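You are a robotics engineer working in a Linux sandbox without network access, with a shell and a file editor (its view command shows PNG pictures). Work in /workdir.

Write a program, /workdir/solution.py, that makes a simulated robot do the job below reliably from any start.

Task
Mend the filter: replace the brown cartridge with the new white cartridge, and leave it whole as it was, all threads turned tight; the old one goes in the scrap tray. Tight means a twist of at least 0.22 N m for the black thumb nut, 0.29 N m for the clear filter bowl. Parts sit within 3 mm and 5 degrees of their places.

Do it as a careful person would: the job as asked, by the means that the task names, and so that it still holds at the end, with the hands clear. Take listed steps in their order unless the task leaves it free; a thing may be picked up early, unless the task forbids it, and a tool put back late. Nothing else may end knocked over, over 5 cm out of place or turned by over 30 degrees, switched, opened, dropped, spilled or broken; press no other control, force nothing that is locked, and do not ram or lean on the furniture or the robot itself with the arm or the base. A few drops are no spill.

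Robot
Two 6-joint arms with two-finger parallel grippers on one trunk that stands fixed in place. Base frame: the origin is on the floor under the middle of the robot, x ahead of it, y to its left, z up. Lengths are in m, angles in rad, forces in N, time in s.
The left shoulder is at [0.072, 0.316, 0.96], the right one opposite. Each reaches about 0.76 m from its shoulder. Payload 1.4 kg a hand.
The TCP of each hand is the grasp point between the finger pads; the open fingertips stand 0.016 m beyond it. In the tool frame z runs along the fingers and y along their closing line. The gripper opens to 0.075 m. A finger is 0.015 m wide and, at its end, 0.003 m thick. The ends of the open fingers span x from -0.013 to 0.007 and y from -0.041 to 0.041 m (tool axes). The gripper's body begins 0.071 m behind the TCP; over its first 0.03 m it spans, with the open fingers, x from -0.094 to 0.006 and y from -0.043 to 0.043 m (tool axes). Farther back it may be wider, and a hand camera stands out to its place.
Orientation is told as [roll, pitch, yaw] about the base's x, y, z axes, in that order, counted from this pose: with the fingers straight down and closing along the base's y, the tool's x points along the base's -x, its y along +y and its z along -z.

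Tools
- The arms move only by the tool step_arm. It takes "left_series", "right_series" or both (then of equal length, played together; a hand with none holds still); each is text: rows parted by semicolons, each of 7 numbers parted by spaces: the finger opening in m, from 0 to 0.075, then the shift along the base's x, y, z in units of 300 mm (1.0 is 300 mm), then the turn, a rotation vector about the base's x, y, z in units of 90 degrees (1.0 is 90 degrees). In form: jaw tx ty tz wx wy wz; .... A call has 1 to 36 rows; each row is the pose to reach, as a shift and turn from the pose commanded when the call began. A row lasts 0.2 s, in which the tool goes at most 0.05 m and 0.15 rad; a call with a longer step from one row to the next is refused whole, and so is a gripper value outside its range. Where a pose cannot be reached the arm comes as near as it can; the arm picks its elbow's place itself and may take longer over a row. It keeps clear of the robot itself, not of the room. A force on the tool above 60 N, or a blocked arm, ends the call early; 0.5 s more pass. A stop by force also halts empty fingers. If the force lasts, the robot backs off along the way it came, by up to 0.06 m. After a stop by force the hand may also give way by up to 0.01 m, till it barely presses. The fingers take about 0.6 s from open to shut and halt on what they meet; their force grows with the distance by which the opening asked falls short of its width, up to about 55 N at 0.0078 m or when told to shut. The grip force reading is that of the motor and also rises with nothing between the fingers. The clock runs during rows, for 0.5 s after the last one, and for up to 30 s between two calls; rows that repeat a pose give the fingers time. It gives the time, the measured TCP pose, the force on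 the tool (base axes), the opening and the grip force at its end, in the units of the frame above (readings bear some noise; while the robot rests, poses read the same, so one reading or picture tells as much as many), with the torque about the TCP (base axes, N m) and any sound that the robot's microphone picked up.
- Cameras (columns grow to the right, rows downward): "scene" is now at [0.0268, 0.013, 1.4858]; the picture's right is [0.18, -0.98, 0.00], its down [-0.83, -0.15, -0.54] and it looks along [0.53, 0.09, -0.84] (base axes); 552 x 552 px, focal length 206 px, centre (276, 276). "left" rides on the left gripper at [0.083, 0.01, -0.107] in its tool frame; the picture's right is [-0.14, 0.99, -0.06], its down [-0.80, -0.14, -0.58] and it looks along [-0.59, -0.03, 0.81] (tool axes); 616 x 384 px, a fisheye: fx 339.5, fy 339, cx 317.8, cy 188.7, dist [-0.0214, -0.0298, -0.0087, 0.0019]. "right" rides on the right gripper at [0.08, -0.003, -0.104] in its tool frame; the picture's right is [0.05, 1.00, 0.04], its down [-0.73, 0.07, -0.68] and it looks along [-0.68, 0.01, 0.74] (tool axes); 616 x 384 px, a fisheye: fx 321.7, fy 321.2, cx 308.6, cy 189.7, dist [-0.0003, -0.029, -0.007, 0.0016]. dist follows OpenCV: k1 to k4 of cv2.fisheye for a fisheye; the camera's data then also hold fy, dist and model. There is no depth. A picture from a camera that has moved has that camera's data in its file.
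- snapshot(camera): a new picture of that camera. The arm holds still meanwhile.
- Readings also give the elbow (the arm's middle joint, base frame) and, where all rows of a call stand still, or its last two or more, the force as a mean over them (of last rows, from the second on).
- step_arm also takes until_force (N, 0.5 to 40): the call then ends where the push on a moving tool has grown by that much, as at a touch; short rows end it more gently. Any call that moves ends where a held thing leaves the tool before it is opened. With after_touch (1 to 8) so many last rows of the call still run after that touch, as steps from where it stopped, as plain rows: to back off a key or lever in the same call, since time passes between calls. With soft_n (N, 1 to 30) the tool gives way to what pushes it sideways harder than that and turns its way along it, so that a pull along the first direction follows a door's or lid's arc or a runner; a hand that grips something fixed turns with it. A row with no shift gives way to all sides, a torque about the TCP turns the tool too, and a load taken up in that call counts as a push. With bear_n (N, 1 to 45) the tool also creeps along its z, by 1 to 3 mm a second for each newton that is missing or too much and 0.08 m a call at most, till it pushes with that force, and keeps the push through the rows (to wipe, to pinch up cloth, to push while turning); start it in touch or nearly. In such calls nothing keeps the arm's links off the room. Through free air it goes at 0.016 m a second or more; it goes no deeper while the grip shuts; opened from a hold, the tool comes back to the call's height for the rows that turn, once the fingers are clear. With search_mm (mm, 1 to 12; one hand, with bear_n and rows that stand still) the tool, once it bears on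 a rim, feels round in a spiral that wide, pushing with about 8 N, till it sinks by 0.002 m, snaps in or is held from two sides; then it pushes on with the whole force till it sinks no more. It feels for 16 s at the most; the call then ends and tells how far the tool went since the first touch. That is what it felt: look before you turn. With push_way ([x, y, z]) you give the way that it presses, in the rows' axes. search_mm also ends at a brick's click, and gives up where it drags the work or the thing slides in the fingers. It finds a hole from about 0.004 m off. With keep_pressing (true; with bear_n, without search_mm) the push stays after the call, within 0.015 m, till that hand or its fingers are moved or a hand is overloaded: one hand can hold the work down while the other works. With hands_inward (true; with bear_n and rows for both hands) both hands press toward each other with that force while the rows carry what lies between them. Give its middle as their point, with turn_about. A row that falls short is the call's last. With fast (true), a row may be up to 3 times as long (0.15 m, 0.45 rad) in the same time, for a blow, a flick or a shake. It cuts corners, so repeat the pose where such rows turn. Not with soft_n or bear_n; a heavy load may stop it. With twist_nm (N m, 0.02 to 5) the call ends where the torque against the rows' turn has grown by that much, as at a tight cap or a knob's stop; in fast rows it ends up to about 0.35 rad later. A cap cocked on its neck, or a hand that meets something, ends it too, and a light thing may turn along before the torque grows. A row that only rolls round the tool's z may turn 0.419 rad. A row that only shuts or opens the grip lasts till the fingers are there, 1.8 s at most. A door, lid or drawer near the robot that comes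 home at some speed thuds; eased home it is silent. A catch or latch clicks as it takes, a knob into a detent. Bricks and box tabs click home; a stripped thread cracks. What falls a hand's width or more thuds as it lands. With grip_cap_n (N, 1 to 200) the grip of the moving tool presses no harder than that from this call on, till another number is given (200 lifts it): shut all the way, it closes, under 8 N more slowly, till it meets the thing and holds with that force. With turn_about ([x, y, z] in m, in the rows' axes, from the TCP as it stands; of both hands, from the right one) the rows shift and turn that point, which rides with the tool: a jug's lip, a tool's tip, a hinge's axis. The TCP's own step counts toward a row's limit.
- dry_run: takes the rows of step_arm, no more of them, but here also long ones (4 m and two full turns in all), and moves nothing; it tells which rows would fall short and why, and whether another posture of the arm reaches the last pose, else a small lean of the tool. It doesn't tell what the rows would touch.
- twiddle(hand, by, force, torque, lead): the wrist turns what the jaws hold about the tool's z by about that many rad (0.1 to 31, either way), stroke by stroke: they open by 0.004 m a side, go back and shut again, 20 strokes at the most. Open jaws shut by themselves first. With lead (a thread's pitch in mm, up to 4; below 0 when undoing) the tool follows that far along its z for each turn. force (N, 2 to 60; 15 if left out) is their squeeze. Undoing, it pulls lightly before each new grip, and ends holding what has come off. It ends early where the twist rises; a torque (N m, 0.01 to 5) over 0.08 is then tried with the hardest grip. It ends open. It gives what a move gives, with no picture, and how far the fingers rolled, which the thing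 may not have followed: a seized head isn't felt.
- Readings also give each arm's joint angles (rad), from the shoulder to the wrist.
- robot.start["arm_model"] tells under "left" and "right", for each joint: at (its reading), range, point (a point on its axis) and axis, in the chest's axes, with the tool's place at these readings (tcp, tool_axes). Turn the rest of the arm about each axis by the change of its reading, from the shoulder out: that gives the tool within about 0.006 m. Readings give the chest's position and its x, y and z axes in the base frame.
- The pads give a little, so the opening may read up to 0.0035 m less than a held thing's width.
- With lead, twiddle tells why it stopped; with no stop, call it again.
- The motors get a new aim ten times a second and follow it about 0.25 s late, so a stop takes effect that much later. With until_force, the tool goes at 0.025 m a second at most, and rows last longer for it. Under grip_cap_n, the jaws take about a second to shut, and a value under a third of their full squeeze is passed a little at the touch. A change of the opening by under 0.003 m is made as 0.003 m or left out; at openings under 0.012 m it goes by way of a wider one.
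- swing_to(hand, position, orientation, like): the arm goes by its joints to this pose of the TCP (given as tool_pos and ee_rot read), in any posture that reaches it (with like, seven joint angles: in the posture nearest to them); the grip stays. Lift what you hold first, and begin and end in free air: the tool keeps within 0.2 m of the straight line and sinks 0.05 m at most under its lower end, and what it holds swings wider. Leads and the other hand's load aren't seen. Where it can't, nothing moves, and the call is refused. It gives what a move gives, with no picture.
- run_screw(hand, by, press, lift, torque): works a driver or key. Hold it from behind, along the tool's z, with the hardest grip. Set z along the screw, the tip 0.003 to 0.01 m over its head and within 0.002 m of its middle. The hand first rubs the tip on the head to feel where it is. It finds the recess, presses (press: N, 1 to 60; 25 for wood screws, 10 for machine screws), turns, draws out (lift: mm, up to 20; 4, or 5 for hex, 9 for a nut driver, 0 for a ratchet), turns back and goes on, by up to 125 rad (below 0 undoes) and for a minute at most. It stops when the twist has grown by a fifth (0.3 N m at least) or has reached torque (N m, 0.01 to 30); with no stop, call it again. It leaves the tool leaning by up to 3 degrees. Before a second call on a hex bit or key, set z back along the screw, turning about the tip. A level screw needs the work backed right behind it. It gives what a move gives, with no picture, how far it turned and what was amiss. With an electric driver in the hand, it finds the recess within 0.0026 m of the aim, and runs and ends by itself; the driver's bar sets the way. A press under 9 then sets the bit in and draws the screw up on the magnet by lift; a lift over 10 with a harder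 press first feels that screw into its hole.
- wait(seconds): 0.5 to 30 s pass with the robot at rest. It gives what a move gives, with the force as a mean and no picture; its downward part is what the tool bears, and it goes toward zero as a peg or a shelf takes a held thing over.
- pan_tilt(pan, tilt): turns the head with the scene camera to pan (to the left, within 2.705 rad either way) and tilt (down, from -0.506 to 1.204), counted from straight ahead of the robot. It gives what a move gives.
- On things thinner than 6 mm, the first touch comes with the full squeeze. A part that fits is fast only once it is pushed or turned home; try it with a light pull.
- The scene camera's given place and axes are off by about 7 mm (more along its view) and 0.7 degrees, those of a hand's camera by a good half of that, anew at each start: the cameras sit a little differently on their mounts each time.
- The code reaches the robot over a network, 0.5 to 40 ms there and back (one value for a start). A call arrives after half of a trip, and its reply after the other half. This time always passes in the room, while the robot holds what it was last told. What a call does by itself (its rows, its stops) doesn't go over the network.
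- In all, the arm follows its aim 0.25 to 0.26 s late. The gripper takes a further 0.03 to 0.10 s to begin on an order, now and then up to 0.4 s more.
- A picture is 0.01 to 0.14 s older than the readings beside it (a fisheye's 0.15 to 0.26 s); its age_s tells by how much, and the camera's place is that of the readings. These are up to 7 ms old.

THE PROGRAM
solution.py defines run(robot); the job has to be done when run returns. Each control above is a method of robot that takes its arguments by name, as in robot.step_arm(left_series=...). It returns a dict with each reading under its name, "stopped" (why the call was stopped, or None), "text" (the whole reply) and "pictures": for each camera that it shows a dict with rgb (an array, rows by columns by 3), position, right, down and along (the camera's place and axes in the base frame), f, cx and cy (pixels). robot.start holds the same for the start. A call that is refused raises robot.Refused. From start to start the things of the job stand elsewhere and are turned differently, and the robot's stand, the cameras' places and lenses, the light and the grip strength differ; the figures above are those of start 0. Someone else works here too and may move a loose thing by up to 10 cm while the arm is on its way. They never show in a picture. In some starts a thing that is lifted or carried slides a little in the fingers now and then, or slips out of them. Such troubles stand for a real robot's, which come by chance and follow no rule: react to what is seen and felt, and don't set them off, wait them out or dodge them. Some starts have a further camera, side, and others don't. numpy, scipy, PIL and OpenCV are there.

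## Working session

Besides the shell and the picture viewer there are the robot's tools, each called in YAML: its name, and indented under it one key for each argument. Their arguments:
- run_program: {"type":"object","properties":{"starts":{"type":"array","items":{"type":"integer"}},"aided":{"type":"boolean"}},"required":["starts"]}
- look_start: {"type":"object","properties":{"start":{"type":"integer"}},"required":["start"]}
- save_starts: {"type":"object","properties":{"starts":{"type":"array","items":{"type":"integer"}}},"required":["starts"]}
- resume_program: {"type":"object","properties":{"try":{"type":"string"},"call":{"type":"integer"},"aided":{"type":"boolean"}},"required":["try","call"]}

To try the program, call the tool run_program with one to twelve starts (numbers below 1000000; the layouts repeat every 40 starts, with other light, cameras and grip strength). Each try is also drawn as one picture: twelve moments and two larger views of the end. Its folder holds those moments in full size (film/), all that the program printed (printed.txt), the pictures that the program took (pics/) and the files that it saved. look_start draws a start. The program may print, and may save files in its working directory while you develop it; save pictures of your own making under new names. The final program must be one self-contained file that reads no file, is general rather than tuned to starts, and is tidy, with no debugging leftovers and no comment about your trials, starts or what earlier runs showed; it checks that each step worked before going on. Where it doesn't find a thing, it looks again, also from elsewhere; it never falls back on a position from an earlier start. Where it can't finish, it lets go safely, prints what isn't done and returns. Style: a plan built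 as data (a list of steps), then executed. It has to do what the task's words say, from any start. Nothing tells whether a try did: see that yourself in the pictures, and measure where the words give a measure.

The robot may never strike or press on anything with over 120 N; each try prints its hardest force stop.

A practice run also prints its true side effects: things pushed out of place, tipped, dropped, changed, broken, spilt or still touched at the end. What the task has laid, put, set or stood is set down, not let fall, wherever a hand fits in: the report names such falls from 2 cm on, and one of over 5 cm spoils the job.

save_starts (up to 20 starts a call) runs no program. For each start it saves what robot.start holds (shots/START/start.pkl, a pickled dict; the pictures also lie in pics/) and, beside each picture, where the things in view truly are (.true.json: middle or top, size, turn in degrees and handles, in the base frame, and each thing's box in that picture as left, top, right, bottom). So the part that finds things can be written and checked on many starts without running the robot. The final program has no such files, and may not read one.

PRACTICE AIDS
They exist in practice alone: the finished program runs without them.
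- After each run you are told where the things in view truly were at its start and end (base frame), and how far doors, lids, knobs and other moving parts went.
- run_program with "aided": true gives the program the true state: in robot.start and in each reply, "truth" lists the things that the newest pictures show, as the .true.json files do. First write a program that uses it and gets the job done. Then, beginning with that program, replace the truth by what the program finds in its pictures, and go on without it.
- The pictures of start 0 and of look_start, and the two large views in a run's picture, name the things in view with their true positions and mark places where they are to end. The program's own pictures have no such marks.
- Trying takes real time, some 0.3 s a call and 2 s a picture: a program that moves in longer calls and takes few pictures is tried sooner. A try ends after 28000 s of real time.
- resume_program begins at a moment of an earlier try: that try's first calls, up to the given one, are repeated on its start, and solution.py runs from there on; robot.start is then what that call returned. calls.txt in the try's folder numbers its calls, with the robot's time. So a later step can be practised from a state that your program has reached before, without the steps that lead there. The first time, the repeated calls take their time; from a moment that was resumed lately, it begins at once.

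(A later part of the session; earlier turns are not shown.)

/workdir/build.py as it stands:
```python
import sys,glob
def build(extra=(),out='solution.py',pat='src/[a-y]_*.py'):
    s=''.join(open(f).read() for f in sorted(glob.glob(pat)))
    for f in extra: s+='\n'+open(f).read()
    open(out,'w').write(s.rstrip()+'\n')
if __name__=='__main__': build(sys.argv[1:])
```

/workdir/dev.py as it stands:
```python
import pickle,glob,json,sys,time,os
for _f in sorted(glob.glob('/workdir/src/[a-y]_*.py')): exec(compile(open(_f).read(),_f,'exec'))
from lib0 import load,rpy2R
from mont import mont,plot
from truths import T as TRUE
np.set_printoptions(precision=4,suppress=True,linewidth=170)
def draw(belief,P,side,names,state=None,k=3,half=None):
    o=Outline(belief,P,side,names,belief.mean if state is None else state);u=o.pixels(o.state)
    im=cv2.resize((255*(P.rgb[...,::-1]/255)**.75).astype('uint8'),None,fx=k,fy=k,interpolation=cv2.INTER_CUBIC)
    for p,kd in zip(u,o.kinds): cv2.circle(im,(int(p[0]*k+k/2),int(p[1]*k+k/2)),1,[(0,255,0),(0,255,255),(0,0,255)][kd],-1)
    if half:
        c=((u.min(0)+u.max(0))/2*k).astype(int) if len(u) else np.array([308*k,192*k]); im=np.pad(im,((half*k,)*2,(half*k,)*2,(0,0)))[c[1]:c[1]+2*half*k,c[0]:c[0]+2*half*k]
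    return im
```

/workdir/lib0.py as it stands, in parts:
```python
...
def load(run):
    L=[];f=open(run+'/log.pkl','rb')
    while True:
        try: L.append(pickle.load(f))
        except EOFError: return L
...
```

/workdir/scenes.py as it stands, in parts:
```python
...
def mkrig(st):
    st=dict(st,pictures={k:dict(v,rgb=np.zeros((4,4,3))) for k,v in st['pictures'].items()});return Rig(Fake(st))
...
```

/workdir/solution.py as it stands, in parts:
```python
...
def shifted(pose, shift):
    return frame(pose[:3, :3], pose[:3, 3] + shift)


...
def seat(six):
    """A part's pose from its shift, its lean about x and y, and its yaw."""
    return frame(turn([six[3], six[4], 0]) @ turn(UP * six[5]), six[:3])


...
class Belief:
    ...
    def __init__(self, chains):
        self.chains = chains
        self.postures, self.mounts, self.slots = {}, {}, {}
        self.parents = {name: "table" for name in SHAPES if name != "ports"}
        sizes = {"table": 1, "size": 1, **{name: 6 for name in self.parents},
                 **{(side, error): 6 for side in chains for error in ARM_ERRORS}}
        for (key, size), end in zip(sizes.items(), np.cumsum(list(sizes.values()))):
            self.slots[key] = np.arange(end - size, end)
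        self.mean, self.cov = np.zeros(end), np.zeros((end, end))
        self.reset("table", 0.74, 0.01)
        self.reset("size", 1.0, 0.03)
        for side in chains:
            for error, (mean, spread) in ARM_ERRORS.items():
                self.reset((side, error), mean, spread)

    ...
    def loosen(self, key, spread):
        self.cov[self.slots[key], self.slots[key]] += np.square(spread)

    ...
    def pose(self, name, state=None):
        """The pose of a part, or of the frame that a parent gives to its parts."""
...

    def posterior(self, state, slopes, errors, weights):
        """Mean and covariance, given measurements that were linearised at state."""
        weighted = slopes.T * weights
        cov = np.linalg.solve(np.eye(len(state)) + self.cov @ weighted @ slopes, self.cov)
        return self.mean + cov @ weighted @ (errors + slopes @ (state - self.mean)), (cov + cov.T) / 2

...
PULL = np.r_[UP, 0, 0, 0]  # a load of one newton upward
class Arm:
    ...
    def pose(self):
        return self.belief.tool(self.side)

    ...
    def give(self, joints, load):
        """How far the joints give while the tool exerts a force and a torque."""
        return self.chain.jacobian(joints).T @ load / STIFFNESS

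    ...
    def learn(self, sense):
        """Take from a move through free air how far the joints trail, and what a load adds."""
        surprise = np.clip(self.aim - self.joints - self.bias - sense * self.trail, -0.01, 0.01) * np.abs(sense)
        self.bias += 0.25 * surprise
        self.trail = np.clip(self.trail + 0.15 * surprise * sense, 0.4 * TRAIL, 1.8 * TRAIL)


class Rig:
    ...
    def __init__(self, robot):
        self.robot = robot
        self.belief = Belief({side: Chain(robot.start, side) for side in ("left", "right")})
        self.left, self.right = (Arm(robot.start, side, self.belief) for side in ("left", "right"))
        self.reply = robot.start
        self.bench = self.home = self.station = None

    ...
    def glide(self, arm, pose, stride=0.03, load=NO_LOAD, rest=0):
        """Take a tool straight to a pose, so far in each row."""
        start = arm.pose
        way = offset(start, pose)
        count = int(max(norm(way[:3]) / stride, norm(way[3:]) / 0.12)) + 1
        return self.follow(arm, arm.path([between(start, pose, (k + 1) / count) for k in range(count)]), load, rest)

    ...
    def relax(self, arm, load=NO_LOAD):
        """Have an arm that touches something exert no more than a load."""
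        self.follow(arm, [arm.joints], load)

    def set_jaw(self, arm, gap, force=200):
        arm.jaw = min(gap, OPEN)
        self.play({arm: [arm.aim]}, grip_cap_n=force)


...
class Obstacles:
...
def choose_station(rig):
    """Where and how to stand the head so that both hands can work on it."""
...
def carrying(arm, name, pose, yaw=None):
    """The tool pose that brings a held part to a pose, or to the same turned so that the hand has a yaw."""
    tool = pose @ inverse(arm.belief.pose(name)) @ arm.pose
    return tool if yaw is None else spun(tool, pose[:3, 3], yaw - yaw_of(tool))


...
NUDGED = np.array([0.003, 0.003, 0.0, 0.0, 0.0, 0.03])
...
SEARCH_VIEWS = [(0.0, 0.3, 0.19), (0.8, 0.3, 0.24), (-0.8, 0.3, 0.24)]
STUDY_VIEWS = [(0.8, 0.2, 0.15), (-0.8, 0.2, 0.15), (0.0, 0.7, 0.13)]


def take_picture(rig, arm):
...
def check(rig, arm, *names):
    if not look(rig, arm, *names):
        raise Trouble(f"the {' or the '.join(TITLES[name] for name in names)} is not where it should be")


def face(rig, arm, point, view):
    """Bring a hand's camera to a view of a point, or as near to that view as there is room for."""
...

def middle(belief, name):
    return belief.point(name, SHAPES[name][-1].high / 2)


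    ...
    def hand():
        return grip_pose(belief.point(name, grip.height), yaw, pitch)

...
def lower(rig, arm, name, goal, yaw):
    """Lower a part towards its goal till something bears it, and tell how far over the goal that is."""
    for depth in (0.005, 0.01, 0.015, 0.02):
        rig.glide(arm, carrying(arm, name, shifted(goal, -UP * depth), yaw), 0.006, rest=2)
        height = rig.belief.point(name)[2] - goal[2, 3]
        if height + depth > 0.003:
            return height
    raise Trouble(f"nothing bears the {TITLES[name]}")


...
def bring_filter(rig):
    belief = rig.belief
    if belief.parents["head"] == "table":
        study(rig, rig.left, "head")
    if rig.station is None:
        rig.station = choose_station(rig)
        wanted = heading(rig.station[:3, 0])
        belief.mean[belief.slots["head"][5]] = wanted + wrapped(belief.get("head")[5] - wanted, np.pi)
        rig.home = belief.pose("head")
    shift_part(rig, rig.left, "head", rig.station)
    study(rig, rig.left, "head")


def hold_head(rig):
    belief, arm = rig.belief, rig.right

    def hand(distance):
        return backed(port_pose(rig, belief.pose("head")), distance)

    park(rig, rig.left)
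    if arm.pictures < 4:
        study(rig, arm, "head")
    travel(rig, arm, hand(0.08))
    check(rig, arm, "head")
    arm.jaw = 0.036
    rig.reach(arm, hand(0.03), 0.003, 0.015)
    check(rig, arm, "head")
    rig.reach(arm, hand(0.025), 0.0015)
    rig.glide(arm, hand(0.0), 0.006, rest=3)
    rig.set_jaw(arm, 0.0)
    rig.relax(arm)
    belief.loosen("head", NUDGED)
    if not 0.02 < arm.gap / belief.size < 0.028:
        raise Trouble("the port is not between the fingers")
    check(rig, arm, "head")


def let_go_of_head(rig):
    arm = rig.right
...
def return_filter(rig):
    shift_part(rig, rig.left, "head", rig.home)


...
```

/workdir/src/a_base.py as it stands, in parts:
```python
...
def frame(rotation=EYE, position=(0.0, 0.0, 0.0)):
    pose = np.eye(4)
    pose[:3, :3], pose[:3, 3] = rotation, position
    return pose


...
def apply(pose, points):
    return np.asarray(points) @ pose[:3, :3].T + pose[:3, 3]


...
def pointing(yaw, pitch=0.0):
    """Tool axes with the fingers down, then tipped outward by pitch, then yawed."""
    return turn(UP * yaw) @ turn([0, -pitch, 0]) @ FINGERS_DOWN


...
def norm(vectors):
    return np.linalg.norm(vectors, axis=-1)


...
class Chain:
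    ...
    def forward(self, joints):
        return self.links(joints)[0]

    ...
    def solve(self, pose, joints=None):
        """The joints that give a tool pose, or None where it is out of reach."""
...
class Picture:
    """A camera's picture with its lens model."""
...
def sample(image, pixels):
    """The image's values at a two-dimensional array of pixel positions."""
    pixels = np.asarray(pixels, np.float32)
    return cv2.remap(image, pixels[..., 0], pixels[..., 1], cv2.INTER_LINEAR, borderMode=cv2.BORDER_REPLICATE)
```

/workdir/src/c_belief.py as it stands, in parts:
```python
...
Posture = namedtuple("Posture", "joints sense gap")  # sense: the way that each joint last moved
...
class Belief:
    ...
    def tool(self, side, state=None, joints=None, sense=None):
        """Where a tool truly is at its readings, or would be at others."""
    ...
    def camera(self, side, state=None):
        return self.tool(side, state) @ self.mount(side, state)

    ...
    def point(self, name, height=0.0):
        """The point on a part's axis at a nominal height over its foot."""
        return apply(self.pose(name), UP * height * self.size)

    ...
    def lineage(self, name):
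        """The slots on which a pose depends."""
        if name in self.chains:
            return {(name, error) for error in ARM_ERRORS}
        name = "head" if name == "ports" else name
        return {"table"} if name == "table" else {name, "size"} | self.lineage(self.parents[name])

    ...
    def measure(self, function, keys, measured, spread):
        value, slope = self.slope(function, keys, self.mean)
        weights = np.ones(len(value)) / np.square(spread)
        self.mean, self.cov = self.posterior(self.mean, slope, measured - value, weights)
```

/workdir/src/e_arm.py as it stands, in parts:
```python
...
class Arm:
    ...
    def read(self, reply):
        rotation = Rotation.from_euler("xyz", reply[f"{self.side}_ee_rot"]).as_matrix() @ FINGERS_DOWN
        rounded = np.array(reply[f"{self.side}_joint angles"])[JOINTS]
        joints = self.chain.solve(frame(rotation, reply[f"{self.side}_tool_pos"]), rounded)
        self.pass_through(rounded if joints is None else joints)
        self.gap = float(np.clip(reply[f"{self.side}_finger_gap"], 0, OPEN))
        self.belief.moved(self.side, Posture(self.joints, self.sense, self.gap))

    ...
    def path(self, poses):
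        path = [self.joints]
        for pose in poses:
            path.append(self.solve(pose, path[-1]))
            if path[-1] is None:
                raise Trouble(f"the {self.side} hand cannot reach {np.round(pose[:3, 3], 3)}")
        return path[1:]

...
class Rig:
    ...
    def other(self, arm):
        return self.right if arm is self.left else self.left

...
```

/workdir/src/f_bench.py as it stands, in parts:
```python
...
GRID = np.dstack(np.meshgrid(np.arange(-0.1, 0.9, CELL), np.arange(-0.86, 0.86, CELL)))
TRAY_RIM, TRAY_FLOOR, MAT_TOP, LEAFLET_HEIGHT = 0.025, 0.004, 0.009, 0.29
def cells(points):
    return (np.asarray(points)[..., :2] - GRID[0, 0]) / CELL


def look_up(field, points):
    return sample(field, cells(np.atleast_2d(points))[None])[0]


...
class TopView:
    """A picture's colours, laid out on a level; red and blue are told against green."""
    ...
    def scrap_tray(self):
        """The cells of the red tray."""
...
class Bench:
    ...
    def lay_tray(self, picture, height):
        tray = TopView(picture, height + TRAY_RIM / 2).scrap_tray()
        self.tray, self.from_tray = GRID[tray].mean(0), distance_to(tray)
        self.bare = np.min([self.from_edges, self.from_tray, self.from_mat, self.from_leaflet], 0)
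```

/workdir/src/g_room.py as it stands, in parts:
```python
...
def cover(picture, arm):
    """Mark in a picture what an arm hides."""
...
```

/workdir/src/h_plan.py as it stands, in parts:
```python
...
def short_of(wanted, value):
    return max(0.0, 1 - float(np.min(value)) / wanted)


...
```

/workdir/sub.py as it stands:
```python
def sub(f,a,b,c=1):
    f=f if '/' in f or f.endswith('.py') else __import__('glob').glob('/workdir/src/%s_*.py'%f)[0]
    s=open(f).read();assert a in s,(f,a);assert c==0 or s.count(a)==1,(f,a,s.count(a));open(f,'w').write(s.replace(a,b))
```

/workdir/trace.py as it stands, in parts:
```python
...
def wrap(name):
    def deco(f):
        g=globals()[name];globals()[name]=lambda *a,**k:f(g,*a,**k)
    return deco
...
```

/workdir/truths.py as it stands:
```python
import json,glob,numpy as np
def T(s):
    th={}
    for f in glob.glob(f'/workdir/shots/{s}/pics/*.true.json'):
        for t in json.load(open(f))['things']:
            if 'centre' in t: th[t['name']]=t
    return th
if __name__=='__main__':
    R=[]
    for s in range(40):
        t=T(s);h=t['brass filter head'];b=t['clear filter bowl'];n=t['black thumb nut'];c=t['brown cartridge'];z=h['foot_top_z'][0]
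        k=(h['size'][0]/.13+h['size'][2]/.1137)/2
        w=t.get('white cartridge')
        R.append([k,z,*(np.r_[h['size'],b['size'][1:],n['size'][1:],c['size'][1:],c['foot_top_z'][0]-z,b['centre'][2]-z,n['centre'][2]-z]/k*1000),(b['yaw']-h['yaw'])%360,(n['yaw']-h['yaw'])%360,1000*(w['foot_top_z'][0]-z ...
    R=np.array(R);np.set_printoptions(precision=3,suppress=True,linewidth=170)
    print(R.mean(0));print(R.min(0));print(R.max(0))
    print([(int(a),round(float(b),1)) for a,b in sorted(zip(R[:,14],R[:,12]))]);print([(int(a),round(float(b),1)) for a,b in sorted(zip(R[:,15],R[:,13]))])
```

View /workdir/v/a.png

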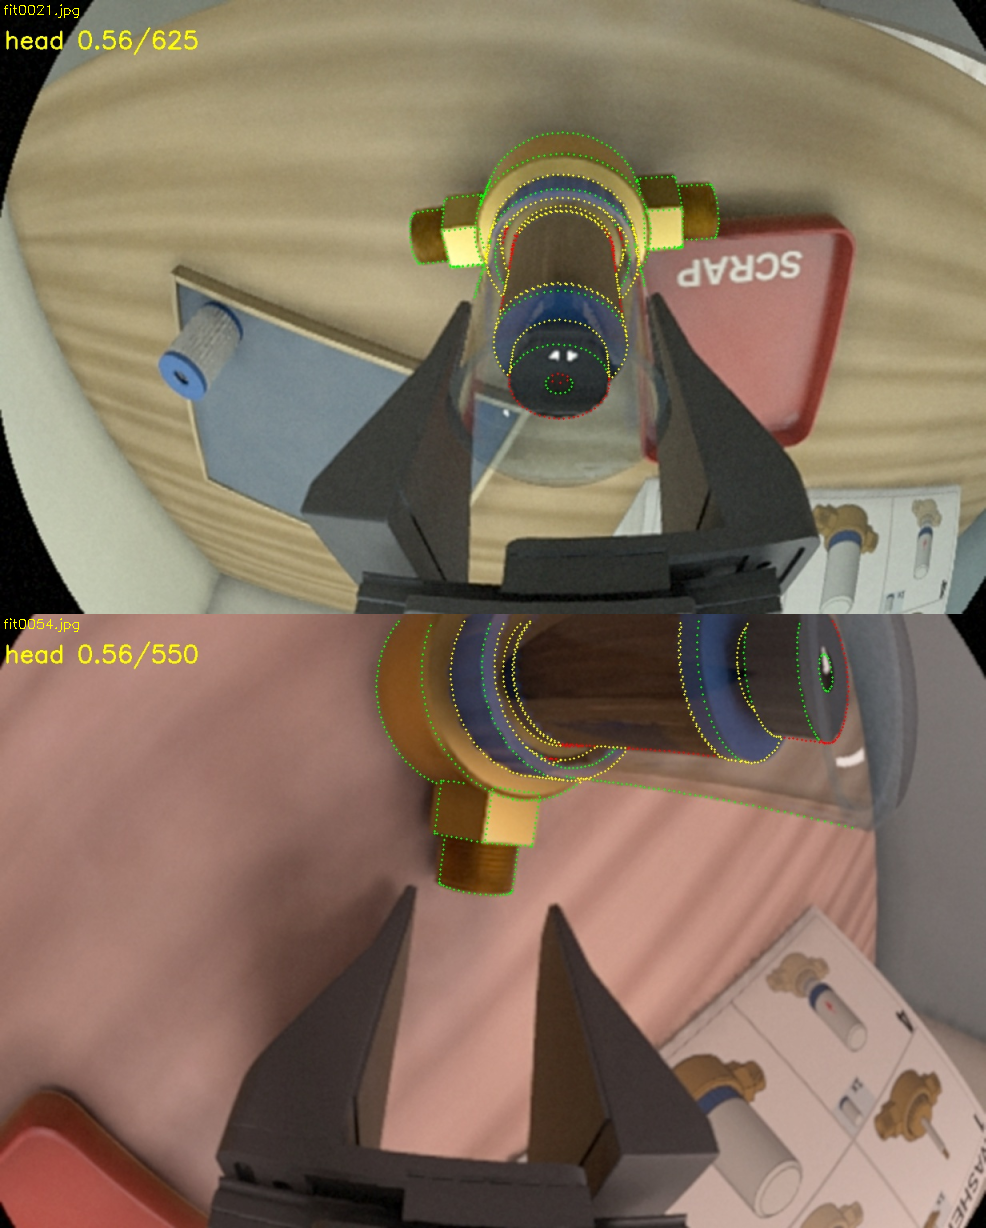

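View /workdir/runs/023_start1/film.png

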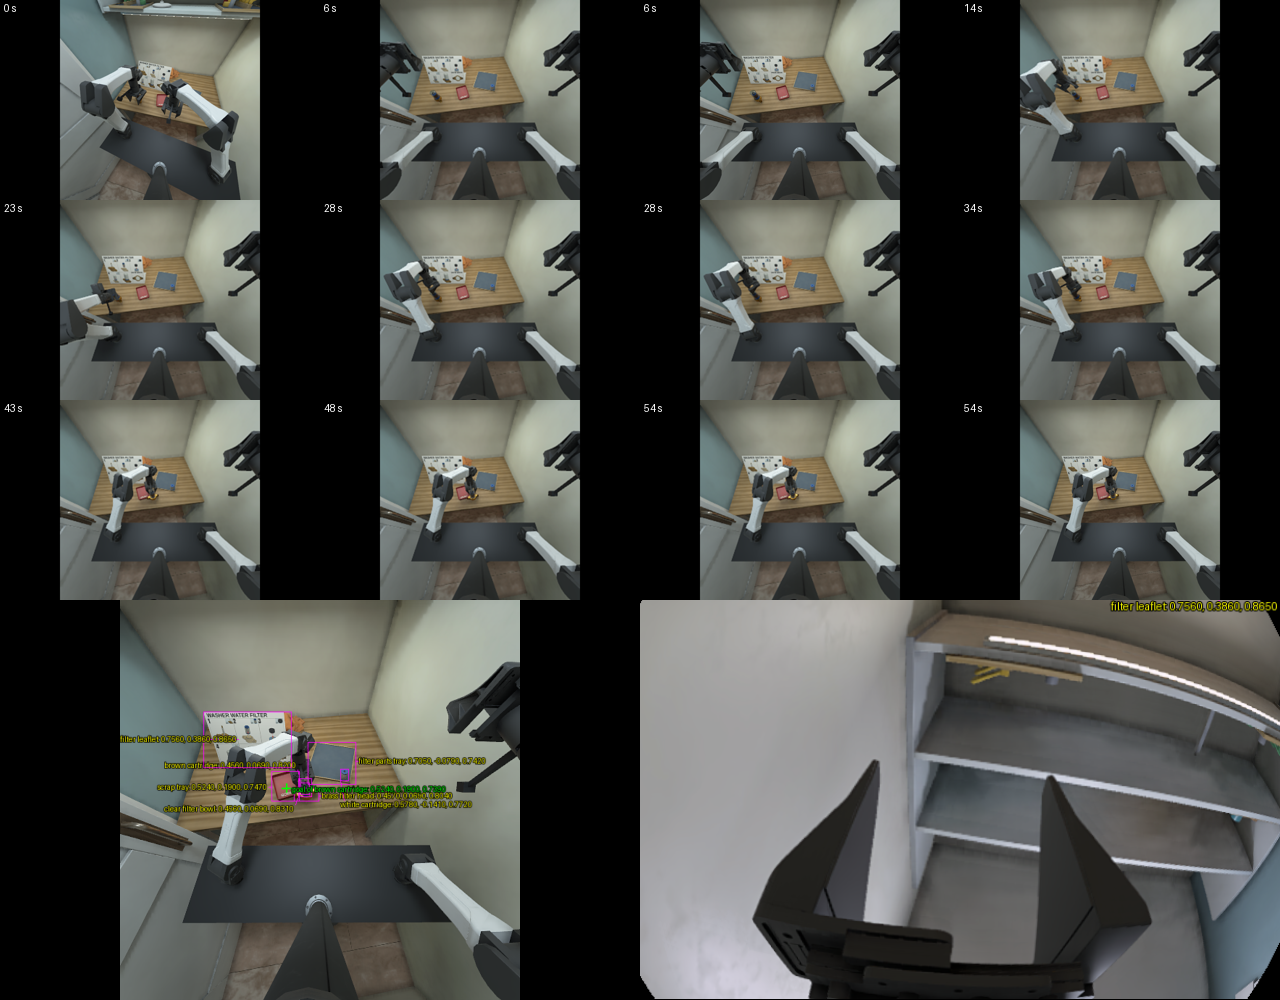

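```bash
cd /workdir && grep -h "search\|choose_station" runs/023*/out.txt | cut -c1-170; ls runs | awk -F_ '{print $1}' | uniq -c | tr '\n' ' '; ls runs/021_start1* -d; cat runs/022_start39/out.txt | cut -c1-200; cat scenes.py t6.py
```

```text
#6 t9   search l head 0.50/357 0.53/429 [ 0.4174  0.3066 -0.      0.     -0.     -0.8616] || head [0.416, 0.303, 0.798] y-51 t0
#12 t21   choose_station -> [0.416  0.292  0.7376 0.     0.     3.0794]
#29 t52   search l head 0.51/366 0.52/401 [0.4133 0.2922 0.     0.     0.     3.0803] || head [0.404, 0.29, 0.798] y-5 t0
#38 t73   search r head 0.69/316 0.67/404 [0.4073 0.2843 0.     0.     0.     3.0402] || head [0.404, 0.29, 0.798] y-5 t0
#6 t10   search l head 0.55/319 0.57/380 [ 0.436   0.4524  0.      0.     -0.      0.8455] || head [0.449, 0.446, 0.791] y-134 t0
#12 t22   choose_station -> [ 0.428   0.076   0.7333  0.      0.     -1.2538]
#6 t9   search l head 0.57/314 0.59/379 [ 0.3915  0.2706  0.      0.     -0.     -1.5523] || head [0.396, 0.27, 0.803] y-88 t0
#12 t21   choose_station -> [ 0.38    0.232   0.7432  0.      0.     -1.0208]
#35 t53   search l head 0.54/304 0.56/371 [ 0.3834  0.2323 -0.     -0.      0.     -1.0364] || head [0.386, 0.227, 0.803] y-60 t0
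#44 t74   search r head 0.60/332 0.57/412 [ 0.3798  0.2247 -0.     -0.      0.     -1.0166] || head [0.386, 0.227, 0.803] y-60 t0
      1 003       1 004       1 005       2 006       1 007       1 008       8 009       1 010       1 011       1 012       1 013       1 014       1 015       1 016       1 017       1 018       1 019      12 020      12 021      10 022       3 023 runs/021_start10
runs/021_start11
runs/021_start12
runs/021_start14
runs/021_start15
runs/021_start16
real time 4.819236516952515 cpu 0.3227072
from dev import *
class Fake:
    def __init__(s,st): s.start=st
def mkrig(st):
    st=dict(st,pictures={k:dict(v,rgb=np.zeros((4,4,3))) for k,v in st['pictures'].items()});return Rig(Fake(st))
def scenes(pat='runs/02[012]_*',which=-1,only=None):
    for r in sorted(glob.glob(pat),key=lambda r:int(r.split('start')[1])):
        s=int(r.split('start')[1])
        if only and s not in only: continue
        LL=load(r);st=LL[0][2]
        f=[x for x in sorted(glob.glob(r+'/pics/*scene.png')) if not x.endswith('000_scene.png')];L=[x for n,k,x in LL if n=='snapshot' and 'scene' in x['pictures']]
        if not L: continue
        t=TRUE(s%40)
        if s%40==37: t['white cartridge']=dict(centre=[0.106,-0.473,0.769])
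        if s%40==38: t['scrap tray']=dict(centre=[0.454,0.204,0.76])
        P=Picture(dict(L[which]['pictures']['scene'],rgb=cv2.imread(f[which])[...,::-1]))
        last=[x for n,k,x in LL if 'left_joint angles' in x][-1]
        rig=mkrig(st)
        for a in (rig.left,rig.right): a.read(last);cover(P,a)
        P.rig=rig
        yield s,P,t
from scenes import *
import dev
ims=[];labs=[]
E0=dev.easiest
def ez(ch,cost,what,d):
    c=E0(ch,cost,what,d);print('%.2f/%.2f'%(cost(c),d(c)),end=' ');return c
dev.easiest=ez
for s,P,t in scenes(only=[int(a) for a in sys.argv[1:]]):
    rig=P.rig;B=rig.belief;b=rig.bench=Bench(P,.74);L,R=rig.left,rig.right;t0=time.time();print(s,end=': ')
    B.put('head','table',[*b.filter_places[0],0,0,0,0],0);B.put('new','table',[*t['white cartridge']['centre'][:2],0,0,0,0],0)
    for n in('old','nut','bowl'): B.put(n,'head',[0,0,SEATS[n],0,0,0],0)
    im=sample(P.rgb,P.pixels(apply(inverse(P.pose),np.dstack([GRID,0*GRID[...,0]+.74]))))[...,::-1].astype('uint8').copy()
    try:
        H=choose_station(rig);B.put('head','table',unseat(shifted(H,-UP*.74)),0)
        c=lambda p:tuple(cells(p).astype(int))
        cv2.circle(im,c(H[:3,3]),9,(0,255,0),1);cv2.line(im,c(H[:3,3]),c(apply(H,[.065,0,0])),(0,255,0),2)
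        R.joints=R.solve(port_pose(rig,H));B.moved('right',Posture(R.joints,R.sense,.03))
        for n,r in(('bowl',7),('nut',3)):
            p=choose_parking(rig,n);B.put(n,'table',[*p[:2],0,0,0,0],0);cv2.circle(im,c(p),r,(255,0,0),1)
        print(H[:2,3],'L %.2f R %.2f edge %.3f'%(norm(H[:2,3]-L.chain.base[:2]),norm(H[:2,3]-R.chain.base[:2]),look_up(b.from_edges,H[:3,3])[0]),np.round(sweep(rig,H),2),'%.1fs'%(time.time()-t0))
    except Trouble as e: print(e)
    labs.append(s);ims.append(np.ascontiguousarray(im.transpose(1,0,2)[::-1,::-1][40:200,40:280]))
mont(ims,'v/a.png',7,labels=labs)
```

```bash
cd /workdir && cat > replay.py <<'E'
# replays the logged looks of steps 0-1 through a fresh belief
from scenes import *
import dev
def pics(run):
    return {int(os.path.basename(f).split('_')[0]):f for f in glob.glob(run+'/pics/*.png')}
def undump(B,d):
    d=deepcopy(d);d['postures']={k:Posture(*v) for k,v in d['postures'].items()};vars(B).update(d);return B
def looks(run):
    L=load(run);rig=mkrig(L[0][2]);F=sorted(f for f in glob.glob(run+'/pics/*.png') if not os.path.basename(f).startswith('000'));k=-1;truth={}
    for n,kw,d in L[1:]:
        for t in d.get('truth') or []: truth[t['name']]=t
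        if 'left_joint angles' in d: rig.left.read(d);rig.right.read(d)
        if n=='snapshot': k+=1;last=d['pictures'][kw['camera']]
        if n=='note' and kw['kind'] in('look','search'):
            def get(kw=kw,last=last,k=k):
                undump(rig.belief,kw['belief']);P=Picture(dict(last,rgb=cv2.imread(F[k])[...,::-1]));arm=getattr(rig,kw['side'])
                P.raw=P.pose;P.pose=rig.belief.camera(arm.side);cover(P,rig.other(arm));return rig,P
            yield kw,get,dict(truth)
if __name__=='__main__':
  for run in sys.argv[1:]:
    for kw,get,T in looks(run):
        if kw['name']!='head' or kw['n']>50 or kw['n']<10: continue
        rig,P=get();B=rig.belief;t=np.array(T['brass filter head']['centre']);e0=B.point('head',.0569)-t
        for side,chain in B.chains.items():
            for roll in(-1.2,0,1.2):
                j=chain.solve(frame(pointing(roll),chain.base*[1,1,0]+[.38,0,.84]))
                B.measure(lambda s:B.tool(side,s,j,np.zeros(6))[:3,3],B.lineage(side),chain.forward(j)[:3,3],.012)
        print(run,kw['n'],kw['side'],e0*1e3,(B.point('head',.0569)-t)*1e3,B.size)
E
ls runs/023_start1/pics; python replay.py runs/023_start1 runs/023_start0 runs/023_start23 | awk 'NR%2'
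```

```text
000_left.json
000_left.png
000_right.json
000_right.png
000_scene.json
000_scene.png
005_scene.json
005_scene.png
007_left.json
007_left.png
010_left.json
010_left.png
012_left.json
012_left.png
015_left.json
015_left.png
018_left.json
018_left.png
020_left.json
020_left.png
024_left.json
024_left.png
027_left.json
027_left.png
runs/023_start1 10 left [-15.9888   2.4387  -3.2015] [-11.5424   4.0485  -1.0054] 0.9878520176489587
runs/023_start1 14 left [-17.9378   2.2645  -1.6555] [-15.0649   2.9046   1.0523] 0.9843525422264194
runs/023_start1 19 left [-18.6306   3.3878   3.0709] [-16.1488   3.3516   3.762 ] 0.9849314338282248
runs/023_start0 10 left [7.9905 3.0316 0.5645] [ 6.5095  2.3369 -1.3719] 1.02044515972612
runs/023_start0 14 left [10.8157  2.6508 -2.0914] [ 9.7621  2.2089 -3.096 ] 1.025063924046439
runs/023_start0 19 left [10.8005  2.232   0.0197] [ 9.7106  1.6265 -0.4993] 1.0227505521816742
runs/023_start0 27 left [10.258   1.8288 -0.9178] [ 9.1596  1.3193 -1.4027] 1.0230859257014426
runs/023_start0 31 left [ 9.2568  2.207  -1.3152] [ 8.4774  1.8335 -1.7325] 1.024385754221859
runs/023_start0 35 left [11.1852  1.4539 -2.5075] [10.5251  1.1583 -2.7218] 1.0243162907820056
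runs/023_start0 40 right [ 3.2235 -5.8154 -2.3018] [ 1.3556 -3.9258 -2.3446] 1.024670869777269
runs/023_start0 44 right [ 1.655  -3.2714 -1.9347] [ 0.4575 -2.2761 -1.9137] 1.0249721173021535
runs/023_start0 48 right [ 1.7805 -2.4321 -2.2196] [ 0.248  -1.3103 -2.1302] 1.0249483210059933
runs/023_start23 12 left [-2.2277  5.0374 -5.2794] [-1.9025  2.2088 -3.1929] 0.9912570895785962
runs/023_start23 16 left [-4.451   5.312  -3.0662] [-4.2317  2.3503 -2.0534] 0.9890385013247852
runs/023_start23 26 left [-5.4234  5.5272  1.0226] [-5.5732  2.7568  1.32  ] 0.9897099205183483
runs/023_start23 35 left [-3.039   5.5082 -1.4879] [-3.2519  2.5983 -1.1508] 0.9907439163225611
runs/023_start23 39 left [-2.5212  5.282  -1.5275] [-2.7591  2.4896 -1.1778] 0.9899712869419314
runs/023_start23 44 right [-2.7754  6.0402 -1.2008] [-3.078   3.3666 -0.8869] 0.9892420647225322
runs/023_start23 48 right [-5.9529 -1.9043 -1.6135] [-6.1501  0.5688 -1.0835] 0.9902284987914968
```

```bash
cd /workdir && cat > ed.py <<'E'
from sub import sub
sub('h','''                              short_of(0.1, look_up(rig.bench.bare, spot)),
''','''                              short_of(0.1, look_up(rig.bench.bare, spot)),
                              4 * short_of(0.05, look_up(rig.bench.bare, apply(head, [[-0.06, 0, 0], [0.06, 0, 0]]))),
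''')
sub('h','np.array([0.058, 0, 0.0165])','np.array([0.0595, 0, 0.0165])')
sub('f','''    def lay_tray(self, picture, height):
        tray = TopView(picture, height + TRAY_RIM / 2).scrap_tray()
        self.tray, self.from_tray''','''    def lay_tray(self, picture, height):
        """Take the tray's place from a picture; a small shift is the cameras' error, and so holds for all."""
        tray = TopView(picture, height + TRAY_RIM / 2).scrap_tray()
        shift = GRID[tray].mean(0) - self.tray
        if norm(shift) < 0.04:
            for field in (self.from_walls, self.from_edges, self.from_mat, self.from_leaflet):
                field[:] = sample(field, cells(GRID - shift))
        self.tray, self.from_tray''')
sub('f','''        self.lay_tray(picture, height)

''','''        self.tray = np.full(2, np.inf)
        self.lay_tray(picture, height)

''')
E
python ed.py; python t6.py
```

```text
0: 0.64/1.26 0.00/0.48 0.66/1.02 [0.416 0.304] L 0.36 R 0.70 edge 0.091 [0.41 1.81] 4.4s
1: 0.51/1.20 0.00/0.83 0.03/0.98 [0.416 0.1  ] L 0.41 R 0.54 edge 0.064 [-0.33  1.29] 1.1s
2: 0.43/0.68 0.00/0.52 0.96/1.33 [0.452 0.22 ] L 0.40 R 0.65 edge 0.104 [0.04 1.6 ] 10.0s
3: 0.48/0.58 0.08/0.41 0.70/0.65 [0.452 0.196] L 0.41 R 0.63 edge 0.117 [0.02 1.54] 3.2s
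4: 0.49/0.70 0.09/0.36 0.00/0.61 [0.44  0.232] L 0.39 R 0.65 edge 0.109 [0.07 1.62] 1.4s
5: 1.23/1.07 0.33/0.94 1.38/1.69 [0.452 0.064] L 0.46 R 0.53 edge 0.100 [-0.13  1.26] 5.4s
6: 0.43/0.70 0.10/0.40 0.35/0.76 [0.452 0.22 ] L 0.40 R 0.65 edge 0.098 [0.04 1.6 ] 1.2s
7: 0.62/0.43 0.84/0.85 1.47/2.08 [0.428 0.1  ] L 0.42 R 0.54 edge 0.097 [-0.34  1.3 ] 9.1s
8: 0.49/0.83 0.03/0.45 0.03/0.83 [0.44  0.232] L 0.39 R 0.65 edge 0.086 [0.07 1.62] 2.6s
9: 0.43/0.68 0.00/0.51 0.53/1.11 [0.452 0.22 ] L 0.40 R 0.65 edge 0.102 [0.04 1.6 ] 7.0s
10: 0.49/0.59 0.08/0.41 0.65/0.64 [0.452 0.196] L 0.41 R 0.63 edge 0.104 [0.02 1.54] 3.5s
11: 0.56/0.63 0.00/0.51 0.78/1.34 [0.44  0.208] L 0.39 R 0.63 edge 0.106 [0.05 1.56] 7.8s
12: 0.44/1.34 0.03/0.36 0.17/0.62 [0.428 0.292] L 0.37 R 0.70 edge 0.080 [0.38 1.78] 0.8s
13: 0.34/0.90 0.04/0.38 0.52/1.04 [0.308 0.34 ] L 0.25 R 0.69 edge 0.100 [0.03 1.83] 7.7s
14: 0.48/0.58 0.08/0.41 0.00/0.69 [0.452 0.196] L 0.41 R 0.63 edge 0.119 [0.02 1.54] 2.9s
15: 0.39/0.50 0.00/0.38 0.00/0.72 [0.392 0.208] L 0.34 R 0.61 edge 0.088 [-0.18  1.53] 0.5s
16: 0.35/0.60 0.00/0.36 0.17/0.66 [0.296 0.22 ] L 0.25 R 0.57 edge 0.100 [-0.03  1.47] 2.8s
17: 0.67/1.35 0.00/0.36 0.03/0.51 [0.416 0.304] L 0.36 R 0.70 edge 0.080 [0.41 1.81] 3.3s
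18: 0.48/0.58 0.07/0.41 0.54/0.61 [0.452 0.196] L 0.41 R 0.63 edge 0.113 [0.02 1.54] 3.1s
19: 0.92/0.68 0.12/0.60 0.44/1.12 [0.488 0.196] L 0.44 R 0.66 edge 0.100 [-0.02  1.56] 3.6s
21: 0.59/1.95 0.00/0.98 0.03/1.19 [0.368 0.088] L 0.37 R 0.50 edge 0.050 [-0.27  1.2 ] 0.4s
22: 0.28/0.56 0.00/0.36 0.34/0.61 [0.38  0.256] L 0.32 R 0.64 edge 0.104 [-0.12  1.66] 3.2s
23: 0.27/0.29 0.00/0.36 0.03/0.63 [0.392 0.232] L 0.34 R 0.63 edge 0.130 [-0.16  1.6 ] 1.7s
24: 0.49/1.02 0.09/0.36 0.02/0.67 [0.44  0.232] L 0.39 R 0.65 edge 0.072 [0.07 1.62] 1.7s
25: 0.23/0.28 0.00/0.37 0.37/1.11 [0.368 0.22 ] L 0.32 R 0.60 edge 0.153 [-0.13  1.55] 3.0s
26: 0.50/1.28 0.00/0.36 0.24/0.51 [0.416 0.292] L 0.36 R 0.69 edge 0.084 [0.4  1.78] 2.6s
27: 0.46/1.34 0.36/1.01 0.00/1.08 [0.296 0.064] L 0.33 R 0.43 edge 0.084 [-0.17  1.01] 0.5s
28: 0.39/1.22 0.03/0.36 0.34/0.67 [0.428 0.28 ] L 0.37 R 0.69 edge 0.087 [0.38 1.75] 3.5s
30: 0.43/0.70 0.00/0.51 0.52/1.18 [0.452 0.22 ] L 0.40 R 0.65 edge 0.101 [0.04 1.6 ] 6.4s
31: 0.20/1.71 0.03/0.96 0.03/1.14 [0.272 0.1  ] L 0.29 R 0.45 edge 0.075 [-0.09  1.04] 0.9s
36: 0.98/0.45 0.23/0.68 1.61/1.91 [0.404 0.016] L 0.45 R 0.47 edge 0.104 [-0.43  1.11] 6.9s
37: 1.17/0.23 0.49/1.06 1.62/1.41 [0.464 0.088] L 0.46 R 0.56 edge 0.100 [-0.4   1.32] 6.5s
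38: 0.27/1.20 0.00/0.97 0.24/0.98 [0.356 0.064] L 0.38 R 0.47 edge 0.079 [-0.28  1.13] 0.4s
39: 0.39/1.15 0.03/0.43 0.00/0.70 [0.428 0.28 ] L 0.37 R 0.69 edge 0.099 [0.38 1.75] 3.9s
```

View /workdir/v/a.png

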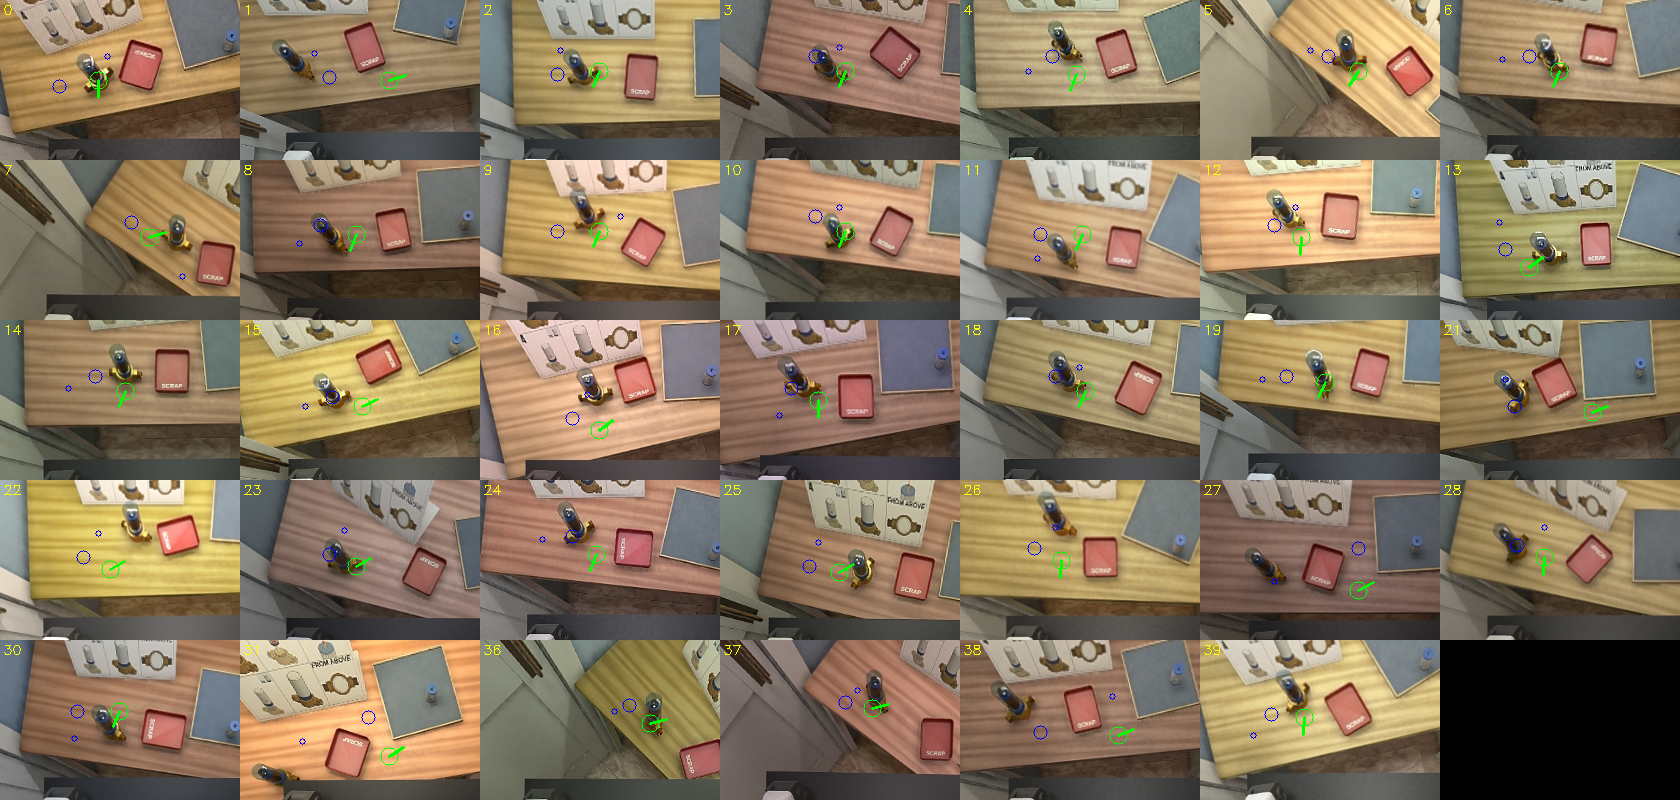

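```bash
cd /workdir && cat > ed.py <<'E'
from sub import sub
sub('c','''        sizes = {"table": 1, "size": 1, **{name: 6 for name in self.parents},''','''        sizes = {"table": 1, "size": 1, "home": 6, **{name: 6 for name in self.parents},''')
sub('c','''    def posterior(self''','''    def mark_home(self):
        """Keep where the filter stands, so that it shares in all that is learnt later."""
        change = np.eye(len(self.mean))
        change[self.slots["home"]] = change[self.slots["head"]]
        self.mean, self.cov = change @ self.mean, change @ self.cov @ change.T

    @property
    def home(self):
        return self.pose("table") @ seat(self.get("home"))

    def posterior(self''')
sub('e','self.bench = self.home = self.station = None','self.bench = self.station = None')
sub('e','''        surprise = np.clip(self.aim - self.joints - self.bias - sense * self.trail, -0.01, 0.01) * np.abs(sense)
        self.bias += 0.25 * surprise
''','''        surprise = self.aim - self.joints - self.bias - sense * self.trail - self.give(self.joints, self.burden)
        if self.burden.any():
            per_newton = self.give(self.joints, PULL) * np.abs(sense)
            more = 0.7 * surprise @ per_newton / (per_newton @ per_newton + 1e-5)
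            self.burden = PULL * np.clip(self.burden[2] + more, 2, 14)
            surprise = surprise - more * per_newton
        surprise = np.clip(surprise, -0.01, 0.01) * np.abs(sense)
        self.bias += 0.25 * surprise
''')
sub('j','''    for depth in (0.005, 0.01, 0.015, 0.02):
''','''    while arm.burden.any():
        arm.burden = np.maximum(arm.burden - 2.5 * PULL, 0)
        rig.glide(arm, carrying(arm, name, goal, yaw), 0.004)
    for depth in (0.005, 0.01, 0.015, 0.02):
''')
sub('i','''def middle(belief''','''def locate_tray(rig, arm):
    face(rig, arm, np.r_[rig.bench.tray, rig.belief.table], TRAY_VIEW)
    rig.bench.lay_tray(take_picture(rig, arm), rig.belief.table)


def middle(belief''')
sub('i','''(0.0, 0.7, 0.13)]
''','''(0.0, 0.7, 0.13)]
TRAY_VIEW = (0.0, 0.4, 0.21)
''')
sub('l','''        rig.station = choose_station(rig)
''','''        locate_tray(rig, rig.left)
        rig.station = choose_station(rig)
''')
sub('l','rig.home = belief.pose("head")','belief.mark_home()')
sub('l','"head", rig.home)','"head", rig.belief.home)')
sub('l','''    rig.set_jaw(arm, 0.0)
    rig.relax(arm)
''','''    rig.set_jaw(arm, 0.0)
    if arm.gap > 0.028 * belief.size:  # a fingertip has caught the port's hexagon
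        rig.set_jaw(arm, 0.036)
        belief.loosen("head", NUDGED)
        check(rig, arm, "head")
        rig.glide(arm, shifted(hand(0.0), 0.003 * belief.pose("head")[:3, 0]), rest=3)
        rig.set_jaw(arm, 0.0)
    rig.relax(arm)
''')
sub('trace.py','''LT=[0]''','''@wrap('locate_tray')
def _(g,rig,arm):
    t=rig.bench.tray;g(rig,arm);P('  tray',t,rig.bench.tray,'||',rig.robot.truth.get('scrap tray',{}).get('centre'))
LT=[0]''')
E
python ed.py; python build.py devlib.py trace.py; python -c "import ast;ast.parse(open('solution.py').read())"
```

```text
(no output)
```

run_program:
  starts: [0,1,23]
  aided: true

```text
start 0: the program ran to its end; ended at 194 s after 89 calls; force stops 0; side effects: filter head is still touched; picture: runs/024_start0/film.png
truly, at the start (base frame, m): brass filter head middle [0.416, 0.303, 0.798], turned -51.0 degrees; white cartridge middle [0.545, -0.204, 0.779], turned 4.0 degrees; black thumb nut middle [0.416, 0.303, 0.853], turned 0.0 degrees; clear filter bowl middle [0.416, 0.303, 0.824], turned -51.0 degrees; brown cartridge middle [0.416, 0.303, 0.815], turned -51.0 degrees; scrap tray top [0.473, 0.138, 0.744], turned 73.0 degrees; scrap tray middle [0.473, 0.138, 0.752], turned 73.0 degrees; hall door middle [-0.225, 0.616, 1.005], turned to 0.0 degrees (shut 0.0, open 100.0)
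truly, at the end (base frame, m): brass filter head middle [0.412, 0.302, 0.798], turned -4.0 degrees; white cartridge middle [0.545, -0.204, 0.779], turned 4.0 degrees; black thumb nut middle [0.412, 0.302, 0.853], turned 47.0 degrees; clear filter bowl middle [0.412, 0.302, 0.835], turned -111.0 degrees; brown cartridge middle [0.412, 0.302, 0.815], turned -4.0 degrees; scrap tray top [0.473, 0.138, 0.744], turned 73.0 degrees; scrap tray middle [0.473, 0.138, 0.752], turned 73.0 degrees; filter leaflet middle [0.682, 0.356, 0.87], turned -70.0 degrees
truly, parts that move: hall door turns from 0 (shut) to 100 (open) degrees: 0 at the start, 0 to 0 on the way, 0 at the end

start 1: the program ran to its end; ended at 443 s after 203 calls; force stops 0; side effects: none; picture: runs/024_start1/film.png
truly, at the start (base frame, m): brass filter head middle [0.449, 0.446, 0.791], turned -134.0 degrees; white cartridge middle [0.578, -0.141, 0.772], turned -168.0 degrees; black thumb nut middle [0.449, 0.446, 0.843], turned -134.0 degrees; clear filter bowl middle [0.449, 0.446, 0.818], turned 126.0 degrees; brown cartridge middle [0.449, 0.446, 0.808], turned -134.0 degrees; scrap tray top [0.524, 0.19, 0.739], turned -71.0 degrees; scrap tray middle [0.524, 0.19, 0.747], turned -71.0 degrees
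truly, at the end (base frame, m): brass filter head middle [0.426, 0.043, 0.791], turned -73.0 degrees; white cartridge middle [0.66, -0.131, 0.772], turned -166.0 degrees; black thumb nut middle [0.528, 0.378, 0.743], turned 88.0 degrees; clear filter bowl middle [0.42, 0.327, 0.784], turned 141.0 degrees; brown cartridge middle [0.548, 0.195, 0.768], turned -50.0 degrees; scrap tray top [0.524, 0.19, 0.739], turned -71.0 degrees; filter parts tray middle [0.705, -0.079, 0.742], turned -103.0 degrees; scrap tray middle [0.524, 0.19, 0.747], turned -71.0 degrees

start 23: the program ran to its end; ended at 742 s after 358 calls; force stops 0; side effects: none; picture: runs/024_start23/film.png
truly, at the start (base frame, m): brass filter head middle [0.396, 0.27, 0.803], turned -88.0 degrees; white cartridge middle [0.357, -0.354, 0.784], turned -68.0 degrees; black thumb nut middle [0.396, 0.27, 0.857], turned -125.0 degrees; clear filter bowl middle [0.396, 0.27, 0.829], turned -43.0 degrees; brown cartridge middle [0.396, 0.27, 0.82], turned -88.0 degrees; scrap tray top [0.366, -0.041, 0.751], turned 64.0 degrees; scrap tray middle [0.366, -0.041, 0.76], turned 64.0 degrees; filter parts tray middle [0.459, -0.312, 0.753], turned -80.0 degrees; filter leaflet middle [0.663, 0.11, 0.871], turned -124.0 degrees
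truly, at the end (base frame, m): brass filter head middle [0.398, 0.267, 0.803], turned -88.0 degrees; white cartridge middle [0.397, 0.266, 0.82], turned 1.0 degrees; black thumb nut middle [0.398, 0.267, 0.856], turned -76.0 degrees; clear filter bowl middle [0.398, 0.267, 0.829], turned 8.0 degrees; brown cartridge middle [0.373, -0.037, 0.78], turned -95.0 degrees; scrap tray top [0.366, -0.041, 0.751], turned 64.0 degrees; grey spacer middle [0.623, -0.404, 1.457], turned -104.0 degrees; short yellow arm middle [0.589, -0.54, 1.473], turned -104.0 degrees
```

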